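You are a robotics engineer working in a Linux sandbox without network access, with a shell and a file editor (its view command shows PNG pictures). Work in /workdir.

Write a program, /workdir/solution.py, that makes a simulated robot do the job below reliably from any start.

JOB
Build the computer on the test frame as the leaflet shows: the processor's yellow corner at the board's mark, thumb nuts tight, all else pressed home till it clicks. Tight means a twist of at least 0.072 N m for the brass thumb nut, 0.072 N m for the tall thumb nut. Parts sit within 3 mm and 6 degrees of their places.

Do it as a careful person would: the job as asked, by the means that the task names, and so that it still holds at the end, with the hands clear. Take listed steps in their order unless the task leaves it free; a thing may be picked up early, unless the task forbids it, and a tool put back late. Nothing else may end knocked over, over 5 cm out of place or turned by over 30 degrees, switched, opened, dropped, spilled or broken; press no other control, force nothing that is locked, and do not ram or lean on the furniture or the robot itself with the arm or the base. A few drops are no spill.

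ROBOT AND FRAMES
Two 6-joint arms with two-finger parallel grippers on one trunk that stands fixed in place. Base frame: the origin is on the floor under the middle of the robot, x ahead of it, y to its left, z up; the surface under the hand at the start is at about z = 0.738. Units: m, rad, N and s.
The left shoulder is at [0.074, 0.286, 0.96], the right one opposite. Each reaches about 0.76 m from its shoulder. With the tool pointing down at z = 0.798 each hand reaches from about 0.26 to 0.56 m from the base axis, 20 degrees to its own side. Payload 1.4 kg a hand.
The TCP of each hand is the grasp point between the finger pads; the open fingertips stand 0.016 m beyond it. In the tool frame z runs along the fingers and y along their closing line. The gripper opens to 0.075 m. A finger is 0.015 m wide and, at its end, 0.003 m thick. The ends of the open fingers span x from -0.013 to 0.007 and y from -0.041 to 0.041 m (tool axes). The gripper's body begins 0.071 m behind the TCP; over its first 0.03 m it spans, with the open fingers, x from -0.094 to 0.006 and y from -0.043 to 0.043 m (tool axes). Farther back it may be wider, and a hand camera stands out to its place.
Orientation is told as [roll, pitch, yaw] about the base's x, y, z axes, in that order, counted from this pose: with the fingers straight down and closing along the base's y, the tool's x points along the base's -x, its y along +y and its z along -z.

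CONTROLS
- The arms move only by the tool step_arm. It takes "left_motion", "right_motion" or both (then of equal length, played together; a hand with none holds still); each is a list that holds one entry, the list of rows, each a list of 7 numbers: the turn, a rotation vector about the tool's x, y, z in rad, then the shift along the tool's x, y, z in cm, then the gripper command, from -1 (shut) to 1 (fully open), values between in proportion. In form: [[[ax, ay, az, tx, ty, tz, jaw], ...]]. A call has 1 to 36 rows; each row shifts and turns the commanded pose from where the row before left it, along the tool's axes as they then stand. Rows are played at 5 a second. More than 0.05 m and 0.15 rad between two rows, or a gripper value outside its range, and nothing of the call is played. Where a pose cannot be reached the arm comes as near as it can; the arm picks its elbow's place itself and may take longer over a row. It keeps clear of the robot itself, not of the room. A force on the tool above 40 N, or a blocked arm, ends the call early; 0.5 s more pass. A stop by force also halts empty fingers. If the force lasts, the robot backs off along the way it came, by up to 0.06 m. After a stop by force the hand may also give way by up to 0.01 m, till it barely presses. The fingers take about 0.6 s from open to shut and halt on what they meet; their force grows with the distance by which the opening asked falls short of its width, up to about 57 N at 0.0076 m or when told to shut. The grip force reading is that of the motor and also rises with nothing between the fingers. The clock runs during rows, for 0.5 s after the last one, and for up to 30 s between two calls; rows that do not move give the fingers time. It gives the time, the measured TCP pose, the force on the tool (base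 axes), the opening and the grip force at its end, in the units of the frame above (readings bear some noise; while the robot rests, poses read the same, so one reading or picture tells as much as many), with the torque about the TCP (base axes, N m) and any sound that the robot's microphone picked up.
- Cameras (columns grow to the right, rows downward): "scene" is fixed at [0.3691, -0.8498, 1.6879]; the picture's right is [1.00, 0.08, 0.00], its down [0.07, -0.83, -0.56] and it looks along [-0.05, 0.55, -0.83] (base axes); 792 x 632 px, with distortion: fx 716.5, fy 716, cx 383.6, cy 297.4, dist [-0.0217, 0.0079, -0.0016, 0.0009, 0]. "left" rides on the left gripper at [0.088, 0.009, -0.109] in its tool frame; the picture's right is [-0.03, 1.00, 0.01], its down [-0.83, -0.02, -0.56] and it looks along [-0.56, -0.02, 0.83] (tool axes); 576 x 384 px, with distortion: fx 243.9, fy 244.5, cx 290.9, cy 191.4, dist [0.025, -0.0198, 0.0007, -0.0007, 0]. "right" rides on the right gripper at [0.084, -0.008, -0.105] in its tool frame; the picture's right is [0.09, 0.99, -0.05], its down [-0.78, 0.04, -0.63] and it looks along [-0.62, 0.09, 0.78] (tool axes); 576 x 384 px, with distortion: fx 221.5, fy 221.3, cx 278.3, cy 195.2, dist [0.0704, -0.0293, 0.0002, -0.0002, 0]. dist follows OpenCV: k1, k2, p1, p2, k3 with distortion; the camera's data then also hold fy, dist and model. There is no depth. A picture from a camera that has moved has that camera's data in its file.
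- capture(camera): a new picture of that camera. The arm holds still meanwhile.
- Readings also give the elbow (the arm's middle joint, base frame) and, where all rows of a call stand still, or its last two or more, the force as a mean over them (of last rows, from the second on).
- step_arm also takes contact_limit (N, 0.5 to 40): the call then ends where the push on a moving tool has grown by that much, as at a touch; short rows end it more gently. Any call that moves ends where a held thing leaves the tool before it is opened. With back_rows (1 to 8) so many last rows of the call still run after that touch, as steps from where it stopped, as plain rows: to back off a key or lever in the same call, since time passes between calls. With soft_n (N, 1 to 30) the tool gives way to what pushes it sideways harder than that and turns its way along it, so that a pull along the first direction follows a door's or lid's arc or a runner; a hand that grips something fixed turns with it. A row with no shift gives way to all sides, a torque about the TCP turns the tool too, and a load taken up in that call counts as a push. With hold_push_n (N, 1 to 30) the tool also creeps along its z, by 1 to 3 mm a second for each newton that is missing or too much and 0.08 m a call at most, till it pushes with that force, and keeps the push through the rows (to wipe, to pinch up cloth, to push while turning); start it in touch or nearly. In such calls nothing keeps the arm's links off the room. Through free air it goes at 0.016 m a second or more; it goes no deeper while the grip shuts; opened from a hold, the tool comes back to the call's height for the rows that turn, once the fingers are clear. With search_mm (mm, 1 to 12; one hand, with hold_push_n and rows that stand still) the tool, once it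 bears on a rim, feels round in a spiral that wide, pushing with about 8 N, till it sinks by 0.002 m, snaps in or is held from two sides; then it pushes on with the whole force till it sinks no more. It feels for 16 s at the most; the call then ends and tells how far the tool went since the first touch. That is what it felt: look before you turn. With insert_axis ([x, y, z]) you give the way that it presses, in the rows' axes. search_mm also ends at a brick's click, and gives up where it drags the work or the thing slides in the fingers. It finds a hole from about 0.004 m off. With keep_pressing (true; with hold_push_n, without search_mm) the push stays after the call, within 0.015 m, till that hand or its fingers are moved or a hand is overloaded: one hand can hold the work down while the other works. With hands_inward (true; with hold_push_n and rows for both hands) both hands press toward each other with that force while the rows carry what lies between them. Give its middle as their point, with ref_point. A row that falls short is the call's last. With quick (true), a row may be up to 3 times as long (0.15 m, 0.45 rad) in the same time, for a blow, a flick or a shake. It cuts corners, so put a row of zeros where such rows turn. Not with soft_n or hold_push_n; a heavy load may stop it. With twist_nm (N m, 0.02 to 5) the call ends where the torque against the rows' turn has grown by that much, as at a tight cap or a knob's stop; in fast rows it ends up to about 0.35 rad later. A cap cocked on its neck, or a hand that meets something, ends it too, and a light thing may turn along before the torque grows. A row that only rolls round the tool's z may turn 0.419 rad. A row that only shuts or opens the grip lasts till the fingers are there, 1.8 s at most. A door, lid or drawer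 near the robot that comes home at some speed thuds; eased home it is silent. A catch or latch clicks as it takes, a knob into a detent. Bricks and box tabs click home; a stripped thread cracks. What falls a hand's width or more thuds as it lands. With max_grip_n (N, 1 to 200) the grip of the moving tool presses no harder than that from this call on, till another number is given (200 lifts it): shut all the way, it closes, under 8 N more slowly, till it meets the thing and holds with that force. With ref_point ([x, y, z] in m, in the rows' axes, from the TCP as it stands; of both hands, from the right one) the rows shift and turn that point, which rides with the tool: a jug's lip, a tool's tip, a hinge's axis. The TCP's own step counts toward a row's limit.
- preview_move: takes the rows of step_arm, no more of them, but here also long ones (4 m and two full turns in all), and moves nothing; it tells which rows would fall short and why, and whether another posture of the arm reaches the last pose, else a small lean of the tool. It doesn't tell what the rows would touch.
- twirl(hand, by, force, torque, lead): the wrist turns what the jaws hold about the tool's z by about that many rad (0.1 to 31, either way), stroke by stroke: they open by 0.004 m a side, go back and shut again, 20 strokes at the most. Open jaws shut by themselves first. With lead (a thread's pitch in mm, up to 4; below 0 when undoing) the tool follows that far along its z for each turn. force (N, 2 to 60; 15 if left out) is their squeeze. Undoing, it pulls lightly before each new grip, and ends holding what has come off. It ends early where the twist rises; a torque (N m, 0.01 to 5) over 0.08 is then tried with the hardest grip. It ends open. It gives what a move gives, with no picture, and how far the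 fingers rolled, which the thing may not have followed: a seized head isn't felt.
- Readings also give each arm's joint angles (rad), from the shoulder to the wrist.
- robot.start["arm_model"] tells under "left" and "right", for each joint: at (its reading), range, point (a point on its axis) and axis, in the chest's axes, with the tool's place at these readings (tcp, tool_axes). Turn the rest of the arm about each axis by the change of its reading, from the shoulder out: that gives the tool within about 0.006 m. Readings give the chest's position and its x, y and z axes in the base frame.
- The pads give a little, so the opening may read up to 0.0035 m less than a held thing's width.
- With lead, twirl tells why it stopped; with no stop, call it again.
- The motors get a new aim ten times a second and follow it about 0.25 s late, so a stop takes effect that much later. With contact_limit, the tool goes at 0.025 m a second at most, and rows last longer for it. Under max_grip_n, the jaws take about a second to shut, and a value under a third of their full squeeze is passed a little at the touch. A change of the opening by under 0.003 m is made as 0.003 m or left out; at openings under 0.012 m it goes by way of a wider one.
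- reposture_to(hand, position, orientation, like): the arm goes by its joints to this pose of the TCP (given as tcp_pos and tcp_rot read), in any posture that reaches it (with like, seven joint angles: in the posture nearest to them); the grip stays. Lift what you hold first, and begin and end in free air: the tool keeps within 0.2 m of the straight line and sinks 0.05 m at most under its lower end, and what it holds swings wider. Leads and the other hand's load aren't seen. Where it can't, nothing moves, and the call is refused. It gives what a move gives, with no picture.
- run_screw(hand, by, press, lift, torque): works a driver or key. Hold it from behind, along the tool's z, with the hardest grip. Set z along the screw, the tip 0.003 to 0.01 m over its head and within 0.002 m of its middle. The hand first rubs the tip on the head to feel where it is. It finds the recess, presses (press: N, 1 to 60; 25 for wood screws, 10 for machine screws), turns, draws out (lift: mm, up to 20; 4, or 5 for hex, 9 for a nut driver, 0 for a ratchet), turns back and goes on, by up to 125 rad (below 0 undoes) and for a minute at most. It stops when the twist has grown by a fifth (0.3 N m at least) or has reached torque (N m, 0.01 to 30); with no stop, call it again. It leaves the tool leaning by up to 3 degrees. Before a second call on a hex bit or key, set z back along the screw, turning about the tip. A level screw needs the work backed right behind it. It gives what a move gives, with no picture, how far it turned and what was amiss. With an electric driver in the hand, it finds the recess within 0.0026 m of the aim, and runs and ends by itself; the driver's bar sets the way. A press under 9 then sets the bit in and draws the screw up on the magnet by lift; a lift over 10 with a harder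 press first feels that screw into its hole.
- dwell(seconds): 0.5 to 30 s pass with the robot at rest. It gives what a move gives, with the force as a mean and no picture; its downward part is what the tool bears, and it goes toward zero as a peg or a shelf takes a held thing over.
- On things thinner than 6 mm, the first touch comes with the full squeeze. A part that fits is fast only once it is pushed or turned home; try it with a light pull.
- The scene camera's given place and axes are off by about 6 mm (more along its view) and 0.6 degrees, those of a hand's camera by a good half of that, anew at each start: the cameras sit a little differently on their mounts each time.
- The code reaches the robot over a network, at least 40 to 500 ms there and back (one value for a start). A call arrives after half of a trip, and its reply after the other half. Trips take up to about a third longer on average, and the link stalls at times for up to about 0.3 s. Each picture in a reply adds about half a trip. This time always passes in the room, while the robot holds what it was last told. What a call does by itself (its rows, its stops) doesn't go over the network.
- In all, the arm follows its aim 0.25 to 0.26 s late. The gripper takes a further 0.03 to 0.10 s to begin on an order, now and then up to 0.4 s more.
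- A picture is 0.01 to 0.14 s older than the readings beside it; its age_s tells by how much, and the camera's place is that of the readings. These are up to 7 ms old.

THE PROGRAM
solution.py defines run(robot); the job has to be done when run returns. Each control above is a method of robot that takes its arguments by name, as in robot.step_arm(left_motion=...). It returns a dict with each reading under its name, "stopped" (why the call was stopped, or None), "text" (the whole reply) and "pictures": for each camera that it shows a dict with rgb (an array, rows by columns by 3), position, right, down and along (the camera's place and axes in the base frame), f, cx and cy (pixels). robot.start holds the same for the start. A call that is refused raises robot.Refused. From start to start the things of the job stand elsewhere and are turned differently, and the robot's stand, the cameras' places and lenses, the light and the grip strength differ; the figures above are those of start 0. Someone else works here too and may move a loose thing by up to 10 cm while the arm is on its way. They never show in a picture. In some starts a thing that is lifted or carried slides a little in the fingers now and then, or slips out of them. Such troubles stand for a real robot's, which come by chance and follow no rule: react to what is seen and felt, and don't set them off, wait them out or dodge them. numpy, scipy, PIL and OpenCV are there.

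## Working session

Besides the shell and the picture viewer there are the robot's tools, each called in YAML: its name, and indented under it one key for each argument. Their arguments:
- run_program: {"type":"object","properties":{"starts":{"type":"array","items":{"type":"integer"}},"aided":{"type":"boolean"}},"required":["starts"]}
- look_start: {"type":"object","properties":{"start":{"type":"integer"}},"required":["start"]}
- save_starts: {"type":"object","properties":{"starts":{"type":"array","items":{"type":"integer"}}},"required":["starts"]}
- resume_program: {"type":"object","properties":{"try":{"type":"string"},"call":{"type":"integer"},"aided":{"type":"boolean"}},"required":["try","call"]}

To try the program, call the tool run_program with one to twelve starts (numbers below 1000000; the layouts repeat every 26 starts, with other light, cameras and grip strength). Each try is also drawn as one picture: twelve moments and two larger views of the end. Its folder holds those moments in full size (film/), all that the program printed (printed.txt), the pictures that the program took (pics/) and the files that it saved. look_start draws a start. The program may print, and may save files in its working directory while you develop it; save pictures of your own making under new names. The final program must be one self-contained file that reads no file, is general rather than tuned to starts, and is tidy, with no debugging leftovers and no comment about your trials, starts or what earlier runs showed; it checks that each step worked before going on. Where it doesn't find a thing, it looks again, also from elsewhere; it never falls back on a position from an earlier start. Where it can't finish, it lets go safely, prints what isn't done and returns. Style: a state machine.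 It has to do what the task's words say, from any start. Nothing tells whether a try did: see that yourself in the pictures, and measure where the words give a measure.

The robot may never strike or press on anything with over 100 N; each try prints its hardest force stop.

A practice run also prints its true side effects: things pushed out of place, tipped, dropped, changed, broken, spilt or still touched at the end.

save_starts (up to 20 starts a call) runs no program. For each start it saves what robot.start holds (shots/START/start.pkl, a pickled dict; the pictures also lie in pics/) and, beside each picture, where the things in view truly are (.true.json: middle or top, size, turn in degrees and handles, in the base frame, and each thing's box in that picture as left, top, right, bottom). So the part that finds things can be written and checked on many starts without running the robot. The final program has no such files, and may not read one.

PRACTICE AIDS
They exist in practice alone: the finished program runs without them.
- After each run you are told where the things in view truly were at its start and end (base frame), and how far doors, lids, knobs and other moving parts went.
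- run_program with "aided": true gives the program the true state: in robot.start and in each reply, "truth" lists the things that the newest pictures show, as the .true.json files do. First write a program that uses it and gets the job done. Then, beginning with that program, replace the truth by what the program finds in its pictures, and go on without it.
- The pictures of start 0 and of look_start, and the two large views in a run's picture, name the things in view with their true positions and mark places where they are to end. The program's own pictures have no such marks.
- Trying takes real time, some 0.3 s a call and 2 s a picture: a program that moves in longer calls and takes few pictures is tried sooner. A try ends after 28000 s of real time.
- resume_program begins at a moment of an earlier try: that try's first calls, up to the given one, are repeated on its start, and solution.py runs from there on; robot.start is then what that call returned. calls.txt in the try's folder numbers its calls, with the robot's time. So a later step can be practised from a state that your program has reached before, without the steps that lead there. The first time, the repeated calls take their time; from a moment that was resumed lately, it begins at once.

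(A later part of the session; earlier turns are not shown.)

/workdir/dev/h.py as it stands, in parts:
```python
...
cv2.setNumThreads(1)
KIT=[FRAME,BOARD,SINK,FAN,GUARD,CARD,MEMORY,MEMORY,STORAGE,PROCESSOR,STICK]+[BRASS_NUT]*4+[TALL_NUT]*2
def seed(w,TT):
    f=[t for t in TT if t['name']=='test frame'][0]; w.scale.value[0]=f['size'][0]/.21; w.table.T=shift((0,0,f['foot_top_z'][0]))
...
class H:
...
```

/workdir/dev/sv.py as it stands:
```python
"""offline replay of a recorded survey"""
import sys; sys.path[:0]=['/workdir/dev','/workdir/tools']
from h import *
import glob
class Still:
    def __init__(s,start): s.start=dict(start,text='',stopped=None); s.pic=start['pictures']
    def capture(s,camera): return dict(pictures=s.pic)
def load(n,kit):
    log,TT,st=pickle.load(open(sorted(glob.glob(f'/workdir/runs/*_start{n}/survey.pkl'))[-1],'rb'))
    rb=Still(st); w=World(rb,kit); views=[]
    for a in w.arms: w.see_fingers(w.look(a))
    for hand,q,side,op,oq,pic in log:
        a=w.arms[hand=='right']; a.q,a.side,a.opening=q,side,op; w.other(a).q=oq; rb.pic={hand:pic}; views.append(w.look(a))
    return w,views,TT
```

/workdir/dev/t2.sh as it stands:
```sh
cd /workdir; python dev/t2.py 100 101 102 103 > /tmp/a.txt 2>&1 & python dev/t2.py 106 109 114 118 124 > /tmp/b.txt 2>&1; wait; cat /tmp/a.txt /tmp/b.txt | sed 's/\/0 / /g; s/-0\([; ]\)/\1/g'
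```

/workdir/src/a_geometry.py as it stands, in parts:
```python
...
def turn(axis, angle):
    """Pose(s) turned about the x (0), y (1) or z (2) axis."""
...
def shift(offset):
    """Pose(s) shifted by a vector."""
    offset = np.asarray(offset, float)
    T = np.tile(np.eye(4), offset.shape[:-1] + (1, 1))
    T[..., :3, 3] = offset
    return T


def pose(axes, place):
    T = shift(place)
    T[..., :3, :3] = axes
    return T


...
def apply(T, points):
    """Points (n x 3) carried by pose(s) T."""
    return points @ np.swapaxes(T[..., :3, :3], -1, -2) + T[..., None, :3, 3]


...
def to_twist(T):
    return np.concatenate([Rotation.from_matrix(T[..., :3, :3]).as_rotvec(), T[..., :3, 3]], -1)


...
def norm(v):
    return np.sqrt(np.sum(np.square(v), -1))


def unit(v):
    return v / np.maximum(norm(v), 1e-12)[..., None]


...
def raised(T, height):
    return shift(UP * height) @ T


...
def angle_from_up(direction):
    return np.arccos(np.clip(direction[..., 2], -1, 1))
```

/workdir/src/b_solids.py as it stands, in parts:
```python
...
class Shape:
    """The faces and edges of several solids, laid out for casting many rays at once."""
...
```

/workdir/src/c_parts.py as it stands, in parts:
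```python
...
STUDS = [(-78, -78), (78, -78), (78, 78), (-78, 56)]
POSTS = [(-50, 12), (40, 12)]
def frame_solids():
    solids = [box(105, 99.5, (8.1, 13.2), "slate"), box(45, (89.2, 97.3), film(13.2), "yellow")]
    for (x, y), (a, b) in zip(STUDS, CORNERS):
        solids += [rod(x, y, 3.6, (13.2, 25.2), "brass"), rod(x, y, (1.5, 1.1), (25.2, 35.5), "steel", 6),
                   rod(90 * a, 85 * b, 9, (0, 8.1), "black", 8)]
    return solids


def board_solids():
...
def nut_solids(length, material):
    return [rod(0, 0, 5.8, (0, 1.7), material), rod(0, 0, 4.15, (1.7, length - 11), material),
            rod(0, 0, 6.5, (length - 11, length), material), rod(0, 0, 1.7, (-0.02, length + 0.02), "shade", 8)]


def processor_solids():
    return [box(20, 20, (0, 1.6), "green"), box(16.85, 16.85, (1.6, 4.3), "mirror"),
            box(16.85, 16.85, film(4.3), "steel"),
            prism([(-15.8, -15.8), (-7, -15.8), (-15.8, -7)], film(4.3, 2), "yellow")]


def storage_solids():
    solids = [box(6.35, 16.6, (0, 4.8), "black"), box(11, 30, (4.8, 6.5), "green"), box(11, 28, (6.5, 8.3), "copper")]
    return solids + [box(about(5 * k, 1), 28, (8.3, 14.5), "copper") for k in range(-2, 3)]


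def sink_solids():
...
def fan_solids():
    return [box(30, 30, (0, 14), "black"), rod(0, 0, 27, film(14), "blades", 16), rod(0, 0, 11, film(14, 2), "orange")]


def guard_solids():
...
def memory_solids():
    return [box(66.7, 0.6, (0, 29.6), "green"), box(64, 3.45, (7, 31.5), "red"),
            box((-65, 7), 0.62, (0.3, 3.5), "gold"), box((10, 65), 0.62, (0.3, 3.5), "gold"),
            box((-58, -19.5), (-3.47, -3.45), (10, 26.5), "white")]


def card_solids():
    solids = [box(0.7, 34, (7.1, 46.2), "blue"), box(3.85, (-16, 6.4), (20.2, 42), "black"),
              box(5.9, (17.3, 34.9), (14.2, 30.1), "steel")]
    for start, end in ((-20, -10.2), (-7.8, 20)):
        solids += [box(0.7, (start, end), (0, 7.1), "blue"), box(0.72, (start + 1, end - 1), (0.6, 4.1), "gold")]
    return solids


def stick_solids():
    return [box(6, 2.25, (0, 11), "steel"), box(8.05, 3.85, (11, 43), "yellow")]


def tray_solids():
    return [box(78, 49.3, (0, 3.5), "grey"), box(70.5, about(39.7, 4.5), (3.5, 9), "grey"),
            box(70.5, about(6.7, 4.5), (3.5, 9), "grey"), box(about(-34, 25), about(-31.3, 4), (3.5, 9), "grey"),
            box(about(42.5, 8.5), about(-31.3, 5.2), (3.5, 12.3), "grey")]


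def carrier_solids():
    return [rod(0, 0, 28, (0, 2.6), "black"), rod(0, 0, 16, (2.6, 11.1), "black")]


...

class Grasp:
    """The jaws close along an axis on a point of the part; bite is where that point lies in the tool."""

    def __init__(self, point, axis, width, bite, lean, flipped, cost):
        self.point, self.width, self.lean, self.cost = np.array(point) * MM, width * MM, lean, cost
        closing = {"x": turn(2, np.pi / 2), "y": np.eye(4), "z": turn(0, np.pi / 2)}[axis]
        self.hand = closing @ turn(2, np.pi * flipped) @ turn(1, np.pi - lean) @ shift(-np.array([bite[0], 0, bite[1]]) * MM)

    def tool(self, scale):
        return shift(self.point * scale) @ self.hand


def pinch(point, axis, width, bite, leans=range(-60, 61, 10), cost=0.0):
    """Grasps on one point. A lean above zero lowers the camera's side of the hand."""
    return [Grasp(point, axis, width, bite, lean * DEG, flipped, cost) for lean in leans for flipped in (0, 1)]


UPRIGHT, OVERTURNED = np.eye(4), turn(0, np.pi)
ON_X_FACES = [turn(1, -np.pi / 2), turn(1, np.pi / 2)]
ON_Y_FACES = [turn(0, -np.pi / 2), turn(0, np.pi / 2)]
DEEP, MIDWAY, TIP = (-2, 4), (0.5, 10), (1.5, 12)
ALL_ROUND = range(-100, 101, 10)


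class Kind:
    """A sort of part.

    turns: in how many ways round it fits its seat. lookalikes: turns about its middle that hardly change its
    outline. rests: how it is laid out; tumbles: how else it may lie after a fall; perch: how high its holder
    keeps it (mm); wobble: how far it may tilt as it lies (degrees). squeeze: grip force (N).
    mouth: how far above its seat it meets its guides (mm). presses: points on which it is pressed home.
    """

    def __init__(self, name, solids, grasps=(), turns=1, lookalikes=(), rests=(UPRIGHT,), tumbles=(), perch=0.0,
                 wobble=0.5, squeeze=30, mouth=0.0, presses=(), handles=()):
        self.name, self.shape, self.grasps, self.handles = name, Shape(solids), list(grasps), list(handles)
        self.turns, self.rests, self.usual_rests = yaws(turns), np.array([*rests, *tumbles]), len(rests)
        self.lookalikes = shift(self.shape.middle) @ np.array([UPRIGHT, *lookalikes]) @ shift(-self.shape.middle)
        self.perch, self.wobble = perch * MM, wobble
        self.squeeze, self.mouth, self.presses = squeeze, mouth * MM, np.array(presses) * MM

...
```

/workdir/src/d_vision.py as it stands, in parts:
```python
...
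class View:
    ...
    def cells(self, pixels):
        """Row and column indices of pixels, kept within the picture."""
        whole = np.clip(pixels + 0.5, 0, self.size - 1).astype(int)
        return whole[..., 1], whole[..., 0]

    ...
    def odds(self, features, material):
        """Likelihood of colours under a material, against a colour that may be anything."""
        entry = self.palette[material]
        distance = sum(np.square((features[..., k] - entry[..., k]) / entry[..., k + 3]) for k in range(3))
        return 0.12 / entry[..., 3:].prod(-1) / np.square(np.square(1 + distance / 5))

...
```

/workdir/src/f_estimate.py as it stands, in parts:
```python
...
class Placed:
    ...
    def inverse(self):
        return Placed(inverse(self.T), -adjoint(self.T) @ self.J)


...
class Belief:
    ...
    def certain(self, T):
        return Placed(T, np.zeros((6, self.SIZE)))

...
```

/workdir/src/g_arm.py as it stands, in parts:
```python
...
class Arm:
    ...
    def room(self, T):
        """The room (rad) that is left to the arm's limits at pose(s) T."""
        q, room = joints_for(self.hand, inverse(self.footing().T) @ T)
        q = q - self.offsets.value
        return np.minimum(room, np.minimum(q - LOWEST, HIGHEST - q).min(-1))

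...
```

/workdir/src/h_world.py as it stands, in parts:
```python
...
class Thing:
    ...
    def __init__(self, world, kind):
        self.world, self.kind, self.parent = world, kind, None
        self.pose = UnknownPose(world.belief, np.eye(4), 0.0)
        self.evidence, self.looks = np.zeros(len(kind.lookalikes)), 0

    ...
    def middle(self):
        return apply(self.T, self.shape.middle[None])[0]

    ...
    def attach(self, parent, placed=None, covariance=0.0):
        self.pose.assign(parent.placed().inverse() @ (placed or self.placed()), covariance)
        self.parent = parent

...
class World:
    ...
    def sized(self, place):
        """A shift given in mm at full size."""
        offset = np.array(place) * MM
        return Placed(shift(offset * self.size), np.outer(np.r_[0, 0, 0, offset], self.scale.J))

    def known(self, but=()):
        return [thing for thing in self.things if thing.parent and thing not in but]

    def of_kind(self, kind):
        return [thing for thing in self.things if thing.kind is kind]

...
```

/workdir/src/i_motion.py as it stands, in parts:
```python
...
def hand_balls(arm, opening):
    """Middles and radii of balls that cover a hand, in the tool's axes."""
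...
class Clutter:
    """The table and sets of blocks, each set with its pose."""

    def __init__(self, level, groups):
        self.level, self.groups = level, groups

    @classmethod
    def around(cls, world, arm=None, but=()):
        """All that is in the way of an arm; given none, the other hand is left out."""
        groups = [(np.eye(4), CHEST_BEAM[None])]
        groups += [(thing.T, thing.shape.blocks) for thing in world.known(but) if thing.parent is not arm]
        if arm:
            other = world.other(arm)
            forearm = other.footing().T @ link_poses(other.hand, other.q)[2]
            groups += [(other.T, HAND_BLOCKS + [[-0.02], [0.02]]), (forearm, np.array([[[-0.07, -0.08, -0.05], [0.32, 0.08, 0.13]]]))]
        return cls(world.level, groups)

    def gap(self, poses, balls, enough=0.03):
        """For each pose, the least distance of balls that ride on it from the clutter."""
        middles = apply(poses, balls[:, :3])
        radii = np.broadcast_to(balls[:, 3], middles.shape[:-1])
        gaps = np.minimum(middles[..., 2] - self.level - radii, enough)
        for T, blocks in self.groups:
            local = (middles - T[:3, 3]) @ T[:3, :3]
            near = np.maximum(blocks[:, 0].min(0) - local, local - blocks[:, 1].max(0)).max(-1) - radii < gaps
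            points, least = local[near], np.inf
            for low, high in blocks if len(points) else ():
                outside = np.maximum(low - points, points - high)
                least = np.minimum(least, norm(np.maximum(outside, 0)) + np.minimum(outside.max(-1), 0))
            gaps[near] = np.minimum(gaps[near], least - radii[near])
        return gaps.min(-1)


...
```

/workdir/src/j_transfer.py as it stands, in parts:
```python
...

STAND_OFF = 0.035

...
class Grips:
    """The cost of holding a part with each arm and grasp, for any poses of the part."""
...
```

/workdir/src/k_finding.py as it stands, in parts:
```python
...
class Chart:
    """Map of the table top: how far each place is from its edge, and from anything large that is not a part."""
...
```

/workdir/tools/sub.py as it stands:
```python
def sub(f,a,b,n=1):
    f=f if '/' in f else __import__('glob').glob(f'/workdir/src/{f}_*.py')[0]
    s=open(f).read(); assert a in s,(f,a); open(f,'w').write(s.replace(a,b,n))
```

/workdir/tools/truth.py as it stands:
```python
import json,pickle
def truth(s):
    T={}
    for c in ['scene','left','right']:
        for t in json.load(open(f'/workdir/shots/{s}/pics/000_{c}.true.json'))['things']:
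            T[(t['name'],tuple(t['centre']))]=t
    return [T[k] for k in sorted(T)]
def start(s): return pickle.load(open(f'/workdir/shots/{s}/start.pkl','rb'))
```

View /workdir/v/a.png

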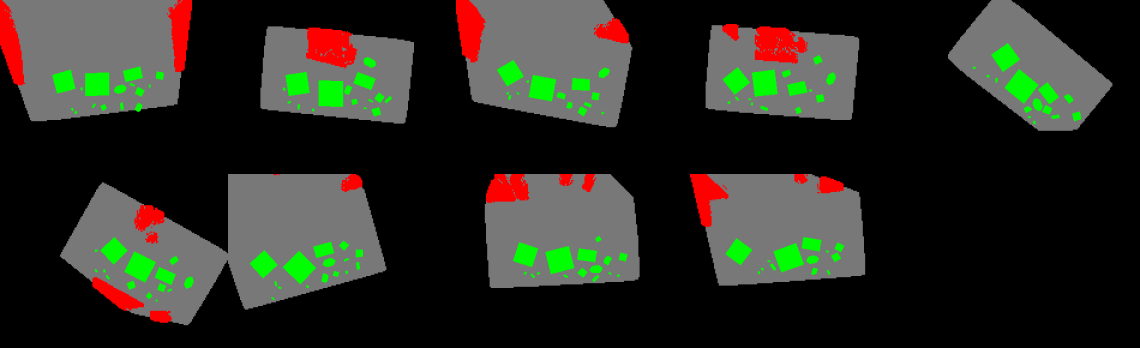

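```bash
cd /workdir && python - <<'P'
import sys,re; sys.path.insert(0,'/workdir/tools')
from sub import sub
sub('b','-0.33, 0.30, 0.04, 0.06)','-0.33, 0.30, 0.035, 0.05)')
sub('d','np.float32(view.odds(view.features, 0) > 1)','np.float32(view.wooden(view.features))')
sub('k','(view.odds(view.features[cells], 0) > 0.2)','view.wooden(view.features[cells])')
sub('d','''    def uncovered(''','''    def wooden(self, features):
        return (abs(features - self.wood + (0.1, 0, 0.02)) < (0.6, 0.08, 0.09)).all(-1)

    def uncovered(''')
P
cat > dev/reach.py <<'P'
import sys; sys.path[:0]=['/workdir/dev']
from sv import *
from truth import truth,start
def world(n):
    w=World(Still(start(n)),KIT); seed(w,truth(n))
    for t in w.of_kind(CARD):
        if t.parent: t.pose.T=inverse(w.table.T)@shift(t.middle)@turn(2,np.pi/2)@shift(-t.middle)@t.T
    return w
if __name__=='__main__':
  for n in range(26):
    w=world(n); o=[]
    for t in w.known():
        if not t.kind.grasps: continue
        G=Grips(w,t,t.kind.grasps); H=(t.T@t.kind.turns[::6 if len(t.kind.turns)>4 else 1])[:,None]@G.tools; best=None
        tab=Clutter(w.level,[])
        def ok(H,slant=.02):
            for k,a in enumerate(w.arms):
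                m=(a.room(H)>.02)&np.isfinite(G.own[k])&(abs(H[...,2,1])<slant)
                if m.any() and (tab.gap(H[m],hand_balls(a,.02)[20:])>.002).any(): return True
        if ok(H): continue
        c=shift(t.middle); r=min(norm(t.middle[:2]-SHOULDER[h][:2]) for h in SHOULDER)
        tw=next((d for d in range(5,91,5) if any(ok(c@turn(2,s*d*DEG)@inverse(c)@H) for s in(1,-1))),None)
        sl=next((d for d in range(5,61,5) if any(ok(H@turn(0,s*d*DEG),1) for s in(1,-1))),None)
        h=min(SHOULDER,key=lambda h:norm(t.middle-SHOULDER[h])); u=unit((SHOULDER[h]-t.middle)*[1,1,0])
        dr=next((d for d in range(10,200,10) if ok(shift(u*d*MM)@H)),None)
        o.append(f'{t.kind.name[:5]} r{r:.2f} tw{tw} sl{sl} d{dr}')
    if o: print(n,'; '.join(o))
P
python dev/reach.py
```

```text
0 memor r0.57 tw15 sl10 d30
1 netwo r0.67 tw40 sl35 d130
2 mainb r0.72 twNone slNone d140; brass r0.55 tw15 sl5 d20; brass r0.63 tw70 sl20 d80; tall  r0.52 tw60 slNone d30
3 mainb r0.59 tw15 sl15 d50; heat  r0.71 twNone sl40 d20
4 memor r0.58 tw5 sl5 d10
5 brass r0.58 tw50 sl10 d30
7 cooli r0.70 twNone sl45 d20; memor r0.59 tw25 sl15 d70; memor r0.63 tw30 sl25 d100
8 mainb r0.51 tw10 sl10 d30; memor r0.58 tw10 sl5 d20; memor r0.61 tw15 sl15 d50; brass r0.52 tw35 sl10 d20
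12 memor r0.65 tw35 sl25 d120; memor r0.68 tw45 sl35 d150
13 memor r0.59 tw5 sl5 d10
15 memor r0.63 tw10 sl10 d30
16 memor r0.57 tw10 sl5 d20
17 brass r0.55 tw10 sl5 d20
18 cooli r0.69 twNone sl40 d40; memor r0.62 tw10 sl5 d30
19 mainb r0.56 tw35 sl25 d100
20 netwo r0.71 twNone slNone d70; memor r0.62 tw5 sl5 d20; memor r0.65 tw15 sl15 d50; brass r0.53 tw25 sl10 d20
21 memor r0.57 tw5 sl5 d20
22 memor r0.59 tw25 sl15 d60; memor r0.62 tw30 sl20 d90
25 cooli r0.71 twNone sl50 d20; netwo r0.62 tw90 slNone d110
```

```bash
cd /workdir && python - <<'P'
import sys,re; sys.path.insert(0,'/workdir/tools')
from sub import sub
s=open('src/c_parts.py').read(); s=s[:s.index('class Grasp:')]+'''class Grasp:
    """The jaws close on a point of the part; bite is where that point lies in the tool's x and z."""

    def __init__(self, point, closing, width, bite, lean, cost):
        self.point, self.width, self.lean, self.cost = np.array(point) * MM, width * MM, lean, cost
        self.bite = np.array([bite[0], 0, bite[1]]) * MM
        self.hand = closing @ turn(1, np.pi - lean) @ shift(-self.bite)

    def tool(self, scale):
        return shift(self.point * scale) @ self.hand


def pinch(points, closings, width, bite, leans=range(-60, 61, 10), cost=0.0):
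    """Grasps from either side. A lean above zero lowers the camera; the first point is the best."""
    return [Grasp(point, closing @ side, width, bite, lean * DEG, cost + norm(np.subtract(point, points[0])) / 25)
            for point in points for closing in closings for side in yaws(2) for lean in leans]


UPRIGHT, OVERTURNED = np.eye(4), turn(0, np.pi)
ON_X_FACES = [turn(1, -np.pi / 2), turn(1, np.pi / 2)]
ON_Y_FACES = [turn(0, -np.pi / 2), turn(0, np.pi / 2)]
ALONG_X, ALONG_Y, ALONG_Z = [turn(2, np.pi / 2)], [np.eye(4)], [turn(0, np.pi / 2)]
DEEP, MIDWAY, TIP, VERY_TIP = (-2, 4), (0.5, 10), (1.5, 12), (2, 14.5)
ALL_ROUND, FINE = range(-140, 141, 10), range(-55, 56, 5)


class Kind:
    """A sort of part.

    turns: in how many ways round it fits its seat. lookalikes: turns about its middle that hardly change its
    outline. rests: how it is laid out; tumbles: how else it may lie after a fall; stable: the numbers of those
    of both in which it may be set down. perch: how high its holder keeps it (mm); wobble: how far it may tilt
    as it lies (degrees). squeeze: grip force (N). mouth: how far above its seat it meets its guides (mm).
    """

    def __init__(self, name, solids, grasps=(), turns=1, lookalikes=(), rests=(UPRIGHT,), tumbles=(), stable=(0,),
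                 perch=0.0, wobble=0.5, squeeze=30, mouth=0.0):
        self.name, self.shape, self.grasps, self.stable = name, Shape(solids), list(grasps), stable
        self.turns, self.rests, self.usual_rests = yaws(turns), np.array([*rests, *tumbles]), len(rests)
        self.lookalikes = shift(self.shape.middle) @ np.array([UPRIGHT, *lookalikes]) @ shift(-self.shape.middle)
        self.perch, self.wobble, self.squeeze, self.mouth = perch * MM, wobble, squeeze, mouth * MM


def nut_kind(name, length, material):
    head = [(0, 0, length - 5.5)]
    grasps = (pinch(head, ALONG_Y, 12.8, MIDWAY, range(-30, 31, 10)) + pinch(head, ALONG_Y, 12.8, TIP, range(-135, 136, 5), 0.2)
              + pinch([(0, 0, length / 2)], ALONG_Z, length, TIP, [0], 0.6))
    return Kind(name, nut_solids(length, material), grasps, turns=24, lookalikes=[OVERTURNED],
                rests=[ON_X_FACES[0], UPRIGHT], tumbles=[OVERTURNED], stable=(0, 1), wobble=1.5, squeeze=20, mouth=9)


FRAME = Kind("test frame", frame_solids(), lookalikes=yaws(4)[1:], wobble=0.05)
BOARD = Kind("mainboard", board_solids(),
             pinch([(x, 74.2, 21) for x in (0, -30, 30)], ALONG_Y, 21.5, DEEP)
             + pinch([(x, -36, 6) for x in (0, -30, 30, -55, 55)], ALONG_Y, 7.6, TIP, cost=1.5)
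             + [grasp for x, y in POSTS for grasp in pinch([(x, y, 8.5)], yaws(16)[:8], 8, MIDWAY, cost=2)],
             wobble=0.05, squeeze=57, mouth=11)
BRASS_NUT = nut_kind("brass thumb nut", 20, "brass")
TALL_NUT = nut_kind("tall thumb nut", 36, "black")
PROCESSOR = Kind("processor", processor_solids(), pinch([(x, 0, 1.2) for x in (0, -8, 8)], ALONG_Y, 40, VERY_TIP)
                 + pinch([(0, y, 1.2) for y in (0, -8, 8)], ALONG_X, 40, VERY_TIP),
                 lookalikes=yaws(4)[1:], perch=11.2, squeeze=15, mouth=2.6)
STORAGE = Kind("storage module", storage_solids(), pinch([(0, y, 10.5) for y in (0, -20, 20)], ALONG_X, 22, MIDWAY)
               + pinch([(0, 0, 10)], ALONG_Y, 60, MIDWAY, cost=0.5), turns=2, mouth=4.5)
SINK = Kind("heat sink", sink_solids(), pinch([(0, 0, 22)], ALONG_X + ALONG_Y, 60.4, DEEP)
            + [grasp for way in yaws(4)[:2] for x in (-22, 22)
               for grasp in pinch(apply(way, [(x, 0, 23)]), [way], 60.4, MIDWAY, FINE, 1)],
            turns=2, squeeze=40, mouth=12)
FAN = Kind("cooling fan", fan_solids(), pinch([(x, 0, 8.5) for x in (0, -12, 12, -24, 24)], ALONG_Y, 60, MIDWAY, FINE),
           turns=4, mouth=5.7)
GUARD = Kind("fan guard", guard_solids(), pinch([(x, 0, 8) for x in (0, -12, 12, -24, 24)], ALONG_Y, 60, TIP, FINE),
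             turns=4, squeeze=20, mouth=5.4)
MEMORY = Kind("memory module", memory_solids(), pinch([(x, 0, 23) for x in (0, -25, 25, -50, 50)], ALONG_Y, 6.9, DEEP),
              lookalikes=yaws(2)[1:], tumbles=ON_Y_FACES, stable=(), perch=3.5, squeeze=40, mouth=6.5)
STICK = Kind("boot stick", stick_solids(), pinch([(0, 0, 33)], ALONG_Y, 7.7, DEEP) + pinch([(0, 0, 33)], ALONG_X, 16.1, DEEP)
             + pinch([(0, 0, 35)], ALONG_X, 16.1, (1.5, 13.5), ALL_ROUND, 0.5),
             turns=2, tumbles=ON_Y_FACES[:1], stable=(0, 1), perch=3.5, mouth=10)
CARD = Kind("network card", card_solids(), pinch([(0, -4, 34)], ALONG_X, 7.7, DEEP)
            + pinch([(0, 0, z) for z in (39, 14)], ALONG_Y, 68, (2, 13), ALL_ROUND, 0.5)
            + pinch([(0, y, 26.6) for y in (-28, 28)], ALONG_Z, 39.1, (2, 13), ALL_ROUND, 1)
            + [grasp for x in (-4, 4) for grasp in pinch([(x, 26.1, 22.1)], ALONG_Y + ALONG_Z, 16.8, VERY_TIP, ALL_ROUND, 1.5)],
            lookalikes=[turn(1, np.pi)], rests=ON_X_FACES, stable=(0, 1), wobble=5, mouth=6.5)
TRAY = Kind("slotted stand", tray_solids(), lookalikes=yaws(2)[1:], wobble=0.05)
CARRIER = Kind("chip carrier", carrier_solids())
KIT = [FRAME, BOARD, GUARD, CARD, FAN, STORAGE, SINK, TRAY, MEMORY, MEMORY, STICK, PROCESSOR, CARRIER,
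       *[BRASS_NUT] * 4, *[TALL_NUT] * 2]
'''
open('src/c_parts.py','w').write(s)
sub('dev/h.py',"KIT=[FRAME,BOARD,SINK,FAN,GUARD,CARD,MEMORY,MEMORY,STORAGE,PROCESSOR,STICK]+[BRASS_NUT]*4+[TALL_NUT]*2\n","")
s=open('dev/t2.py').read(); open('dev/t2.py','w').write(re.sub(r'\nKIT=.*','',s))
sub('i','''    """The table and sets of blocks, each set with its pose."""

    def __init__(self, level, groups):
        self.level, self.groups = level, groups''','''    """The table, what else its chart shows, and sets of blocks, each set with its pose."""

    def __init__(self, level, groups, chart=None):
        self.level, self.groups, self.chart = level, groups, chart''')
sub('i','return cls(world.level, groups)','return cls(world.level, groups, world.chart)')
sub('i','''        for T, blocks in self.groups:''','''        if self.chart:
            gaps = np.minimum(gaps, self.chart.to_strange[self.chart.cells(middles)] - radii)
        for T, blocks in self.groups:''')
s=open('src/j_transfer.py').read(); s=s[:s.index('STAND_OFF =')]+'''STAND_OFF, LEG_COST = 0.035, 2.5


def backed_off(poses, distance=STAND_OFF):
    """Where a hand comes from to take hold, and goes to after letting go: back along the fingers, and up."""
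    return shift(distance * unit(UP - poses[..., :3, 2])) @ poses


def gape(world, grasp, skew=0.0):
    """How far the jaws open to pass over a part that is skewed against them by some angle."""
    return min(round(grasp.width * world.size / np.cos(skew) + 0.022 * np.tan(skew) + 0.009, 3), FULL_OPENING)


class Leg:
    """One pick and place. The part is taken turned this way round, with the hand off the grasp by misfit, and is
    left in the pose goal."""

    def __init__(self, arm, grasp, turned, misfit, goal, final):
        self.arm, self.grasp, self.turned, self.misfit, self.goal, self.final = arm, grasp, turned, misfit, goal, final


class Grips:
    """The cost of holding a part with each arm and grasp, for any poses of the part."""

    def __init__(self, world, thing):
        self.world, self.thing, self.grasps = world, thing, thing.kind.grasps
        self.tools = np.array([grasp.tool(world.size) for grasp in self.grasps])
        self.clutter = Clutter.around(world, but=[thing])
        own = np.array([[grasp.cost + thing.failures.get((arm.hand, grasp), 0) for grasp in self.grasps] for arm in world.arms])
        self.own = self.by_clearance(self.tools[None], own[None], Clutter(-np.inf, [(np.eye(4), thing.shape.blocks)]))[0]

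    def by_reach(self, hands):
        """Costs by pose, arm and grasp, of hand poses given by pose and grasp."""
        lean, slant = angle_from_up(-hands[..., :3, 2]), abs(hands[..., 2, 1])
        costs = np.stack([np.where((lean < 1.2) & (slant < 0.65), lean ** 2 + 4 * slant, np.inf)] * 2, 1) + self.own
        for a, arm in enumerate(self.world.arms):
            for height in (0, 0.025):
                p, g = np.nonzero(np.isfinite(costs[:, a]))
                room = arm.room(raised(hands[p, g], height))
                costs[p, a, g] += np.where(room > 0.03, 5 * np.maximum(0.25 - room, 0), np.inf)
        return costs

    def by_clearance(self, hands, costs, clutter, skew=0.0):
        """These costs, raised where the hand comes close to clutter."""
        costs, openings = costs.copy(), np.array([gape(self.world, grasp, skew) for grasp in self.grasps])
        for (a, arm), opening in itertools.product(enumerate(self.world.arms), np.unique(openings)):
            balls = hand_balls(arm, opening)
            balls[:, 3] += 0.03 * np.maximum(-balls[:, 2], 0)
            pairs = np.argwhere(np.isfinite(costs[:, a]) & (openings == opening))
            for p, g in (batch.T for batch in np.array_split(pairs, len(pairs) // 1000 + 1)):
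                gap = clutter.gap(hands[p, g], balls, 0.002)
                if clutter is self.clutter:
                    gap = np.minimum(gap, clutter.gap(backed_off(hands[p, g], 0.02), balls, 0.002))
                costs[p, a, g] += np.where(gap > -0.001, 400 * (0.002 - gap), np.inf)
        return costs

    def at(self, T):
        """Costs by arm and grasp of holding the part in a pose, and the ways round that cost least."""
        hands = (T @ self.thing.kind.turns)[:, None] @ self.tools
        costs = self.by_clearance(hands, self.by_reach(hands), self.clutter)
        return costs.min(0), self.thing.kind.turns[costs.argmin(0)]

    def taking(self):
        """Like at(), for the part as it lies, with the misfits that the closing jaws put right."""
        hands = (self.thing.T @ self.thing.kind.turns)[:, None] @ self.tools
        bites = shift(np.array([grasp.bite for grasp in self.grasps]))
        pivots, wide = shift((hands @ bites)[..., :3, 3]), np.array([grasp.width > 0.025 for grasp in self.grasps])
        best, turned, misfits = np.full(self.own.shape, np.inf), *np.zeros((2, *self.own.shape, 4, 4))
        for skew, side in itertools.product(np.arange(0, 36, 7) * DEG, (1, -1)):
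            if self.thing.kind is MEMORY and angle_from_up(self.thing.T[:3, 2]) < 0.5:
                skewed = hands @ bites @ turn(0, side * skew) @ inverse(bites)
            else:
                skewed = pivots @ turn(2, side * skew) @ inverse(pivots) @ hands
            costs = self.by_reach(skewed) + 12 * skew + np.where(wide & (skew > 0.3), np.inf, 0)
            costs = self.by_clearance(skewed, np.where(costs < best, costs, np.inf), self.clutter, skew)
            better, way = costs.min(0) < best, costs.argmin(0)
            best[better], turned[better] = costs.min(0)[better], self.thing.kind.turns[way][better]
            misfits[better] = (inverse(hands) @ skewed)[way, np.arange(len(wide))][better]
        return best, turned, misfits


def free_spots(world, thing, shunned=()):
    """Places on the table with room for a part, spread out, the roomiest first. shunned: circles to keep out of."""
    spots = np.array(list(itertools.product(np.arange(0.2, 0.66, 0.02), np.arange(-0.6, 0.61, 0.02), [world.level + 0.01])))
    clutter, chart = Clutter.around(world, but=[thing]), world.chart
    clutter.level = -np.inf
    room = np.minimum(clutter.gap(shift(spots), np.zeros((1, 4)), 0.2), chart.to_edge[chart.cells(spots)])
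    for middle, radius in shunned:
        room = np.minimum(room, norm(spots[:, :2] - middle[:2]) - radius)
    room = np.minimum(room - thing.shape.radius, 0.06) - 0.02 * norm(spots[:, :2] - (0.36, 0))
    chosen = []
    for spot in spots[np.argsort(-room)[:(room > 0.012).sum()]]:
        if all(norm(spot - other) > 0.03 + 0.15 * norm(spot[:2] - (0.36, 0)) for other in chosen):
            chosen.append(spot)
    return np.array(chosen[:16]).reshape(-1, 3)


def stations(world, thing, shunned=()):
    """Poses in which a part may be set down on the table."""
    shape, poses = thing.shape, []
    for spot, rest in itertools.product(free_spots(world, thing, shunned), thing.kind.rests[list(thing.kind.stable)]):
        height = world.level - ((shape.corners - shape.middle) @ rest[2, :3]).min()
        ways = yaws(12)[:max(12 // len(thing.kind.turns), 1) if rest[2, 2] > 0.9 else 12]
        poses += list(shift((*spot[:2], height)) @ ways @ rest @ shift(-shape.middle))
    return poses


def plan_leg(world, thing, goal, shunned=()):
    """The first leg of the cheapest way to bring a part to a pose; given none, to any place that is not shunned."""
    grips, places = Grips(world, thing), stations(world, thing, shunned)
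    taking, turned, misfits = grips.taking()
    ending, ways = grips.at(goal) if goal is not None else (np.full_like(taking, np.inf), None)
    if (taking + ending).min() < taking.min() + ending.min() + LEG_COST:
        places = []
    holding = np.array([grips.by_reach((T @ thing.kind.turns[::len(thing.kind.turns) // 12 or 1])[:, None] @ grips.tools).min(0)
                        for T in places]).reshape(len(places), taking.size)
    checked = {}
    while True:
        onward, nexts = ending.ravel(), np.full(taking.size, -1)
        for _ in range(4 * bool(places)):
            leaving = (holding + onward).min(1) if goal is not None else np.zeros(len(places))
            via = holding + leaving[:, None] + LEG_COST
            nexts, onward = np.where(via.min(0) < onward, via.argmin(0), nexts), np.minimum(via.min(0), onward)
        first = (taking.ravel() + onward).argmin()
        if not np.isfinite(taking.ravel()[first] + onward[first]):
            return None
        stop = nexts[first]
        chain = [first]  #DBG
        while stop in checked:
            chain.append((holding[stop] + onward).argmin())  #DBG
            stop = nexts[(holding[stop] + onward).argmin()] if goal is not None else -1
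        if stop < 0:
            break
        costs, checked[stop] = grips.at(places[stop])
        holding[stop] = costs.ravel()
    a, g = np.unravel_index(first, taking.shape)
    target = goal @ ways[a, g] if nexts[first] < 0 else places[nexts[first]] @ checked[nexts[first]][a, g]
    thing.note = '%.1f ' % (taking.ravel() + onward).min() + '>'.join('LR'[k // len(grips.grasps)] + '%.0f' % (grips.grasps[k % len(grips.grasps)].lean / DEG) for k in chain) + ('~%.0f' % (norm(to_twist(misfits[a, g])[:3]) / DEG)).replace('~0', '')  #DBG
    return Leg(world.arms[a], grips.grasps[g], turned[a, g], misfits[a, g], target, nexts[first] < 0)
'''
open('src/j_transfer.py','w').write(s)
sub('h','self.evidence, self.looks = np.zeros(len(kind.lookalikes)), 0','self.evidence, self.looks, self.failures = np.zeros(len(kind.lookalikes)), 0, {}')
P
cat > dev/plan.py <<'P'
import sys; sys.path[:0]=['/workdir/dev']
from reach import *
SEATS=[(BOARD,(0,0,0))]+[(BRASS_NUT,(*s,1.6)) for s in STUDS]+[(PROCESSOR,(-5,12,4.5)),(STORAGE,(68.5,16,2)),(SINK,(-5,12,8.9))]+[(TALL_NUT,(*s,15.4)) for s in POSTS]+[(FAN,(-5,12,39.2)),(GUARD,(-5,12,48.2)),(MEMORY,(0,-36,2)),(MEMORY,(0,-60,2)),(STICK,(0,-78,2)),(CARD,(-73,2,2))]
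def fake_chart(w):
    c=Chart.__new__(Chart); P=np.vstack([apply(t.T,t.shape.corners) for t in w.known()]); top=cv2.fillConvexPoly(np.zeros(c.SHAPE,np.uint8),cv2.convexHull(np.int32(np.transpose(c.cells(P))[:,::-1])),1)
    c.to_edge=(cv2.distanceTransform(cv2.dilate(top,np.ones((7,7))),cv2.DIST_L2,5)-.5)*.01; c.to_strange=np.ones(c.SHAPE); w.chart=c
if __name__=='__main__':
  for n in map(int,sys.argv[1:]):
    w=world(n); fake_chart(w); F=w.of_kind(FRAME)[0]; done=[]; o=[]; t0=time.time()
    for kind,p in SEATS:
        goal=F.T@w.sized(np.add(p,(0,0,25.2))).T; c=[t for t in w.of_kind(kind) if t.parent and t not in done]
        if not c: continue
        t=min(c,key=lambda t:norm(t.middle-(goal[:3,3] if kind is not MEMORY else 0))); leg=plan_leg(w,t,goal); o.append(kind.name[:3]+' '+(t.note if leg else 'NONE' +('(take)' if not np.isfinite(Grips(w,t).taking()[0].min()) else '')))
        if leg and float(t.note.split()[0])<5: o.pop()
        t.attach(w.table,w.belief.certain(goal)); done.append(t)
    print(n,'%.0fs'%(time.time()-t0),'studs',[int(100*min(norm((F.T@w.sized((*s,0)).T)[:2,3]-SHOULDER[h][:2]) for h in SHOULDER)) for s in STUDS],'; '.join(o),flush=True)
P
python dev/plan.py $(seq 0 12) > /tmp/a.txt 2>&1 & python dev/plan.py $(seq 13 25) > /tmp/b.txt 2>&1; wait; cat /tmp/a.txt /tmp/b.txt
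```

```text
0 14s studs [54, 42, 33, 46] bra 5.3 L90>R-45; mem 5.5 R40~7; net NONE
1 14s studs [41, 54, 57, 43] bra 5.3 L90>L-50; tal 5.3 L90>L-55; mem NONE; net NONE
2 28s studs [48, 45, 51, 60] mai NONE(take); bra 6.0 L-40~14; bra 5.2 L-90>R60; bra 7.2 L0>L60; pro NONE; tal 6.1 L105>R60; mem 15.1 L40~35; net NONE
3 24s studs [57, 43, 45, 55] mai 7.1 L50~21; bra 5.2 L-90>L-50; bra 5.3 L-90>R60; tal 6.1 R100>R-50; mem 12.7 R-20~21; mem NONE; net NONE
4 12s studs [54, 62, 70, 55] bra 5.6 R90>R60; bra NONE; bra 5.2 L90>L-50; sto 7.9 R0>L50; mem 5.5 R50; mem 14.2 R-20~35; net NONE
5 22s studs [42, 31, 44, 50] bra 6.4 R0>R-50; bra 5.3 L-90>R60; bra 6.9 L0>R60; net NONE
6 16s studs [43, 57, 45, 42] bra 5.3 R90>R-50; tal 6.0 L95>L-50; mem 5.8 R20; net NONE
7 9s studs [56, 41, 43, 57] bra 5.6 L90>L60; coo NONE(take); mem 13.0 L50~28; mem NONE; net NONE
8 16s studs [45, 47, 59, 57] mai 5.5 L10; bra 6.7 L0>R55; pro 7.3 R40~14; mem 5.5 R40~7; net NONE
9 8s studs [66, 51, 45, 58] bra 5.2 L90>L60; mem NONE; net NONE
10 19s studs [41, 51, 43, 32] mai 5.1 L0; bra 5.2 R90>L-50; tal 5.5 L90>L-55; mem 7.5 L0~7; mem 7.1 L-10~14; net NONE
11 15s studs [56, 43, 35, 48] bra 5.2 R90>R-45; tal 5.2 L90>R-55; net NONE
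12 21s studs [49, 48, 63, 57] bra 5.3 L90>L-50; bra 5.3 R90>R60; bra 6.3 L100>R55; tal 5.7 L90>L60; tal NONE(take); mem NONE; mem 12.1 R30~35; net NONE
13 25s studs [44, 41, 56, 56] mai 6.1 L10; bra 5.2 L90>L-45; bra 5.4 R-85>L60; tal 5.5 R-90>L-55; mem 10.4 L30~21; mem 10.9 L30~35; net NONE
14 13s studs [41, 51, 61, 51] bra 5.3 R90>R-50; bra 5.3 L-90>R60; mem NONE; net NONE
15 12s studs [54, 39, 39, 49] bra 5.1 L90>L-50; mem 14.2 R10~28; mem 13.2 R30~35; net NONE
16 14s studs [42, 44, 56, 54] mai 6.1 L0; bra 5.3 R-90>R60; net NONE
17 10s studs [47, 60, 56, 43] bra 5.2 L-90>R60; bra 5.7 L55~14; mem 10.5 L30~21; net NONE
18 6s studs [34, 42, 55, 47] mem 5.6 R50~7; mem 5.1 R50~14; net NONE
19 14s studs [41, 47, 61, 53] bra 5.2 R90>L-50; bra 5.8 L90>L55; mem 8.1 R20~14; net NONE
20 16s studs [43, 51, 63, 52] bra 5.3 L-90>L-50; bra 6.2 R105>L-45; bra 6.1 L0>R60; pro NONE; mem NONE; mem NONE; net NONE
21 18s studs [33, 41, 53, 46] bra 5.2 L-90>L-50; bra 5.2 L-90>L-50; net NONE
22 22s studs [43, 48, 61, 55] mai 6.3 L-10; bra 5.3 L90>L-50; bra 5.7 R-90>L55; tal 6.2 R100>L-45; mem 10.2 R50~21; mem 8.3 R40~21; net NONE
23 10s studs [44, 56, 51, 37] bra 5.1 L95>L-50; mem 12.2 R20~35; net NONE
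24 24s studs [39, 38, 53, 51] mai 11.7 L40>L-30; bra 5.3 R90>L-50; tal 5.7 L90>L-55; tal 5.7 L-90>L-55; mem 5.8 L40~7; mem 6.3 L50~14; net NONE
25 28s studs [45, 59, 57, 42] bra 5.2 L90>L-50; bra 5.2 R-90>L-50; tal 5.5 R-45>L20; coo 9.6 R50>L10; mem NONE; net NONE
```

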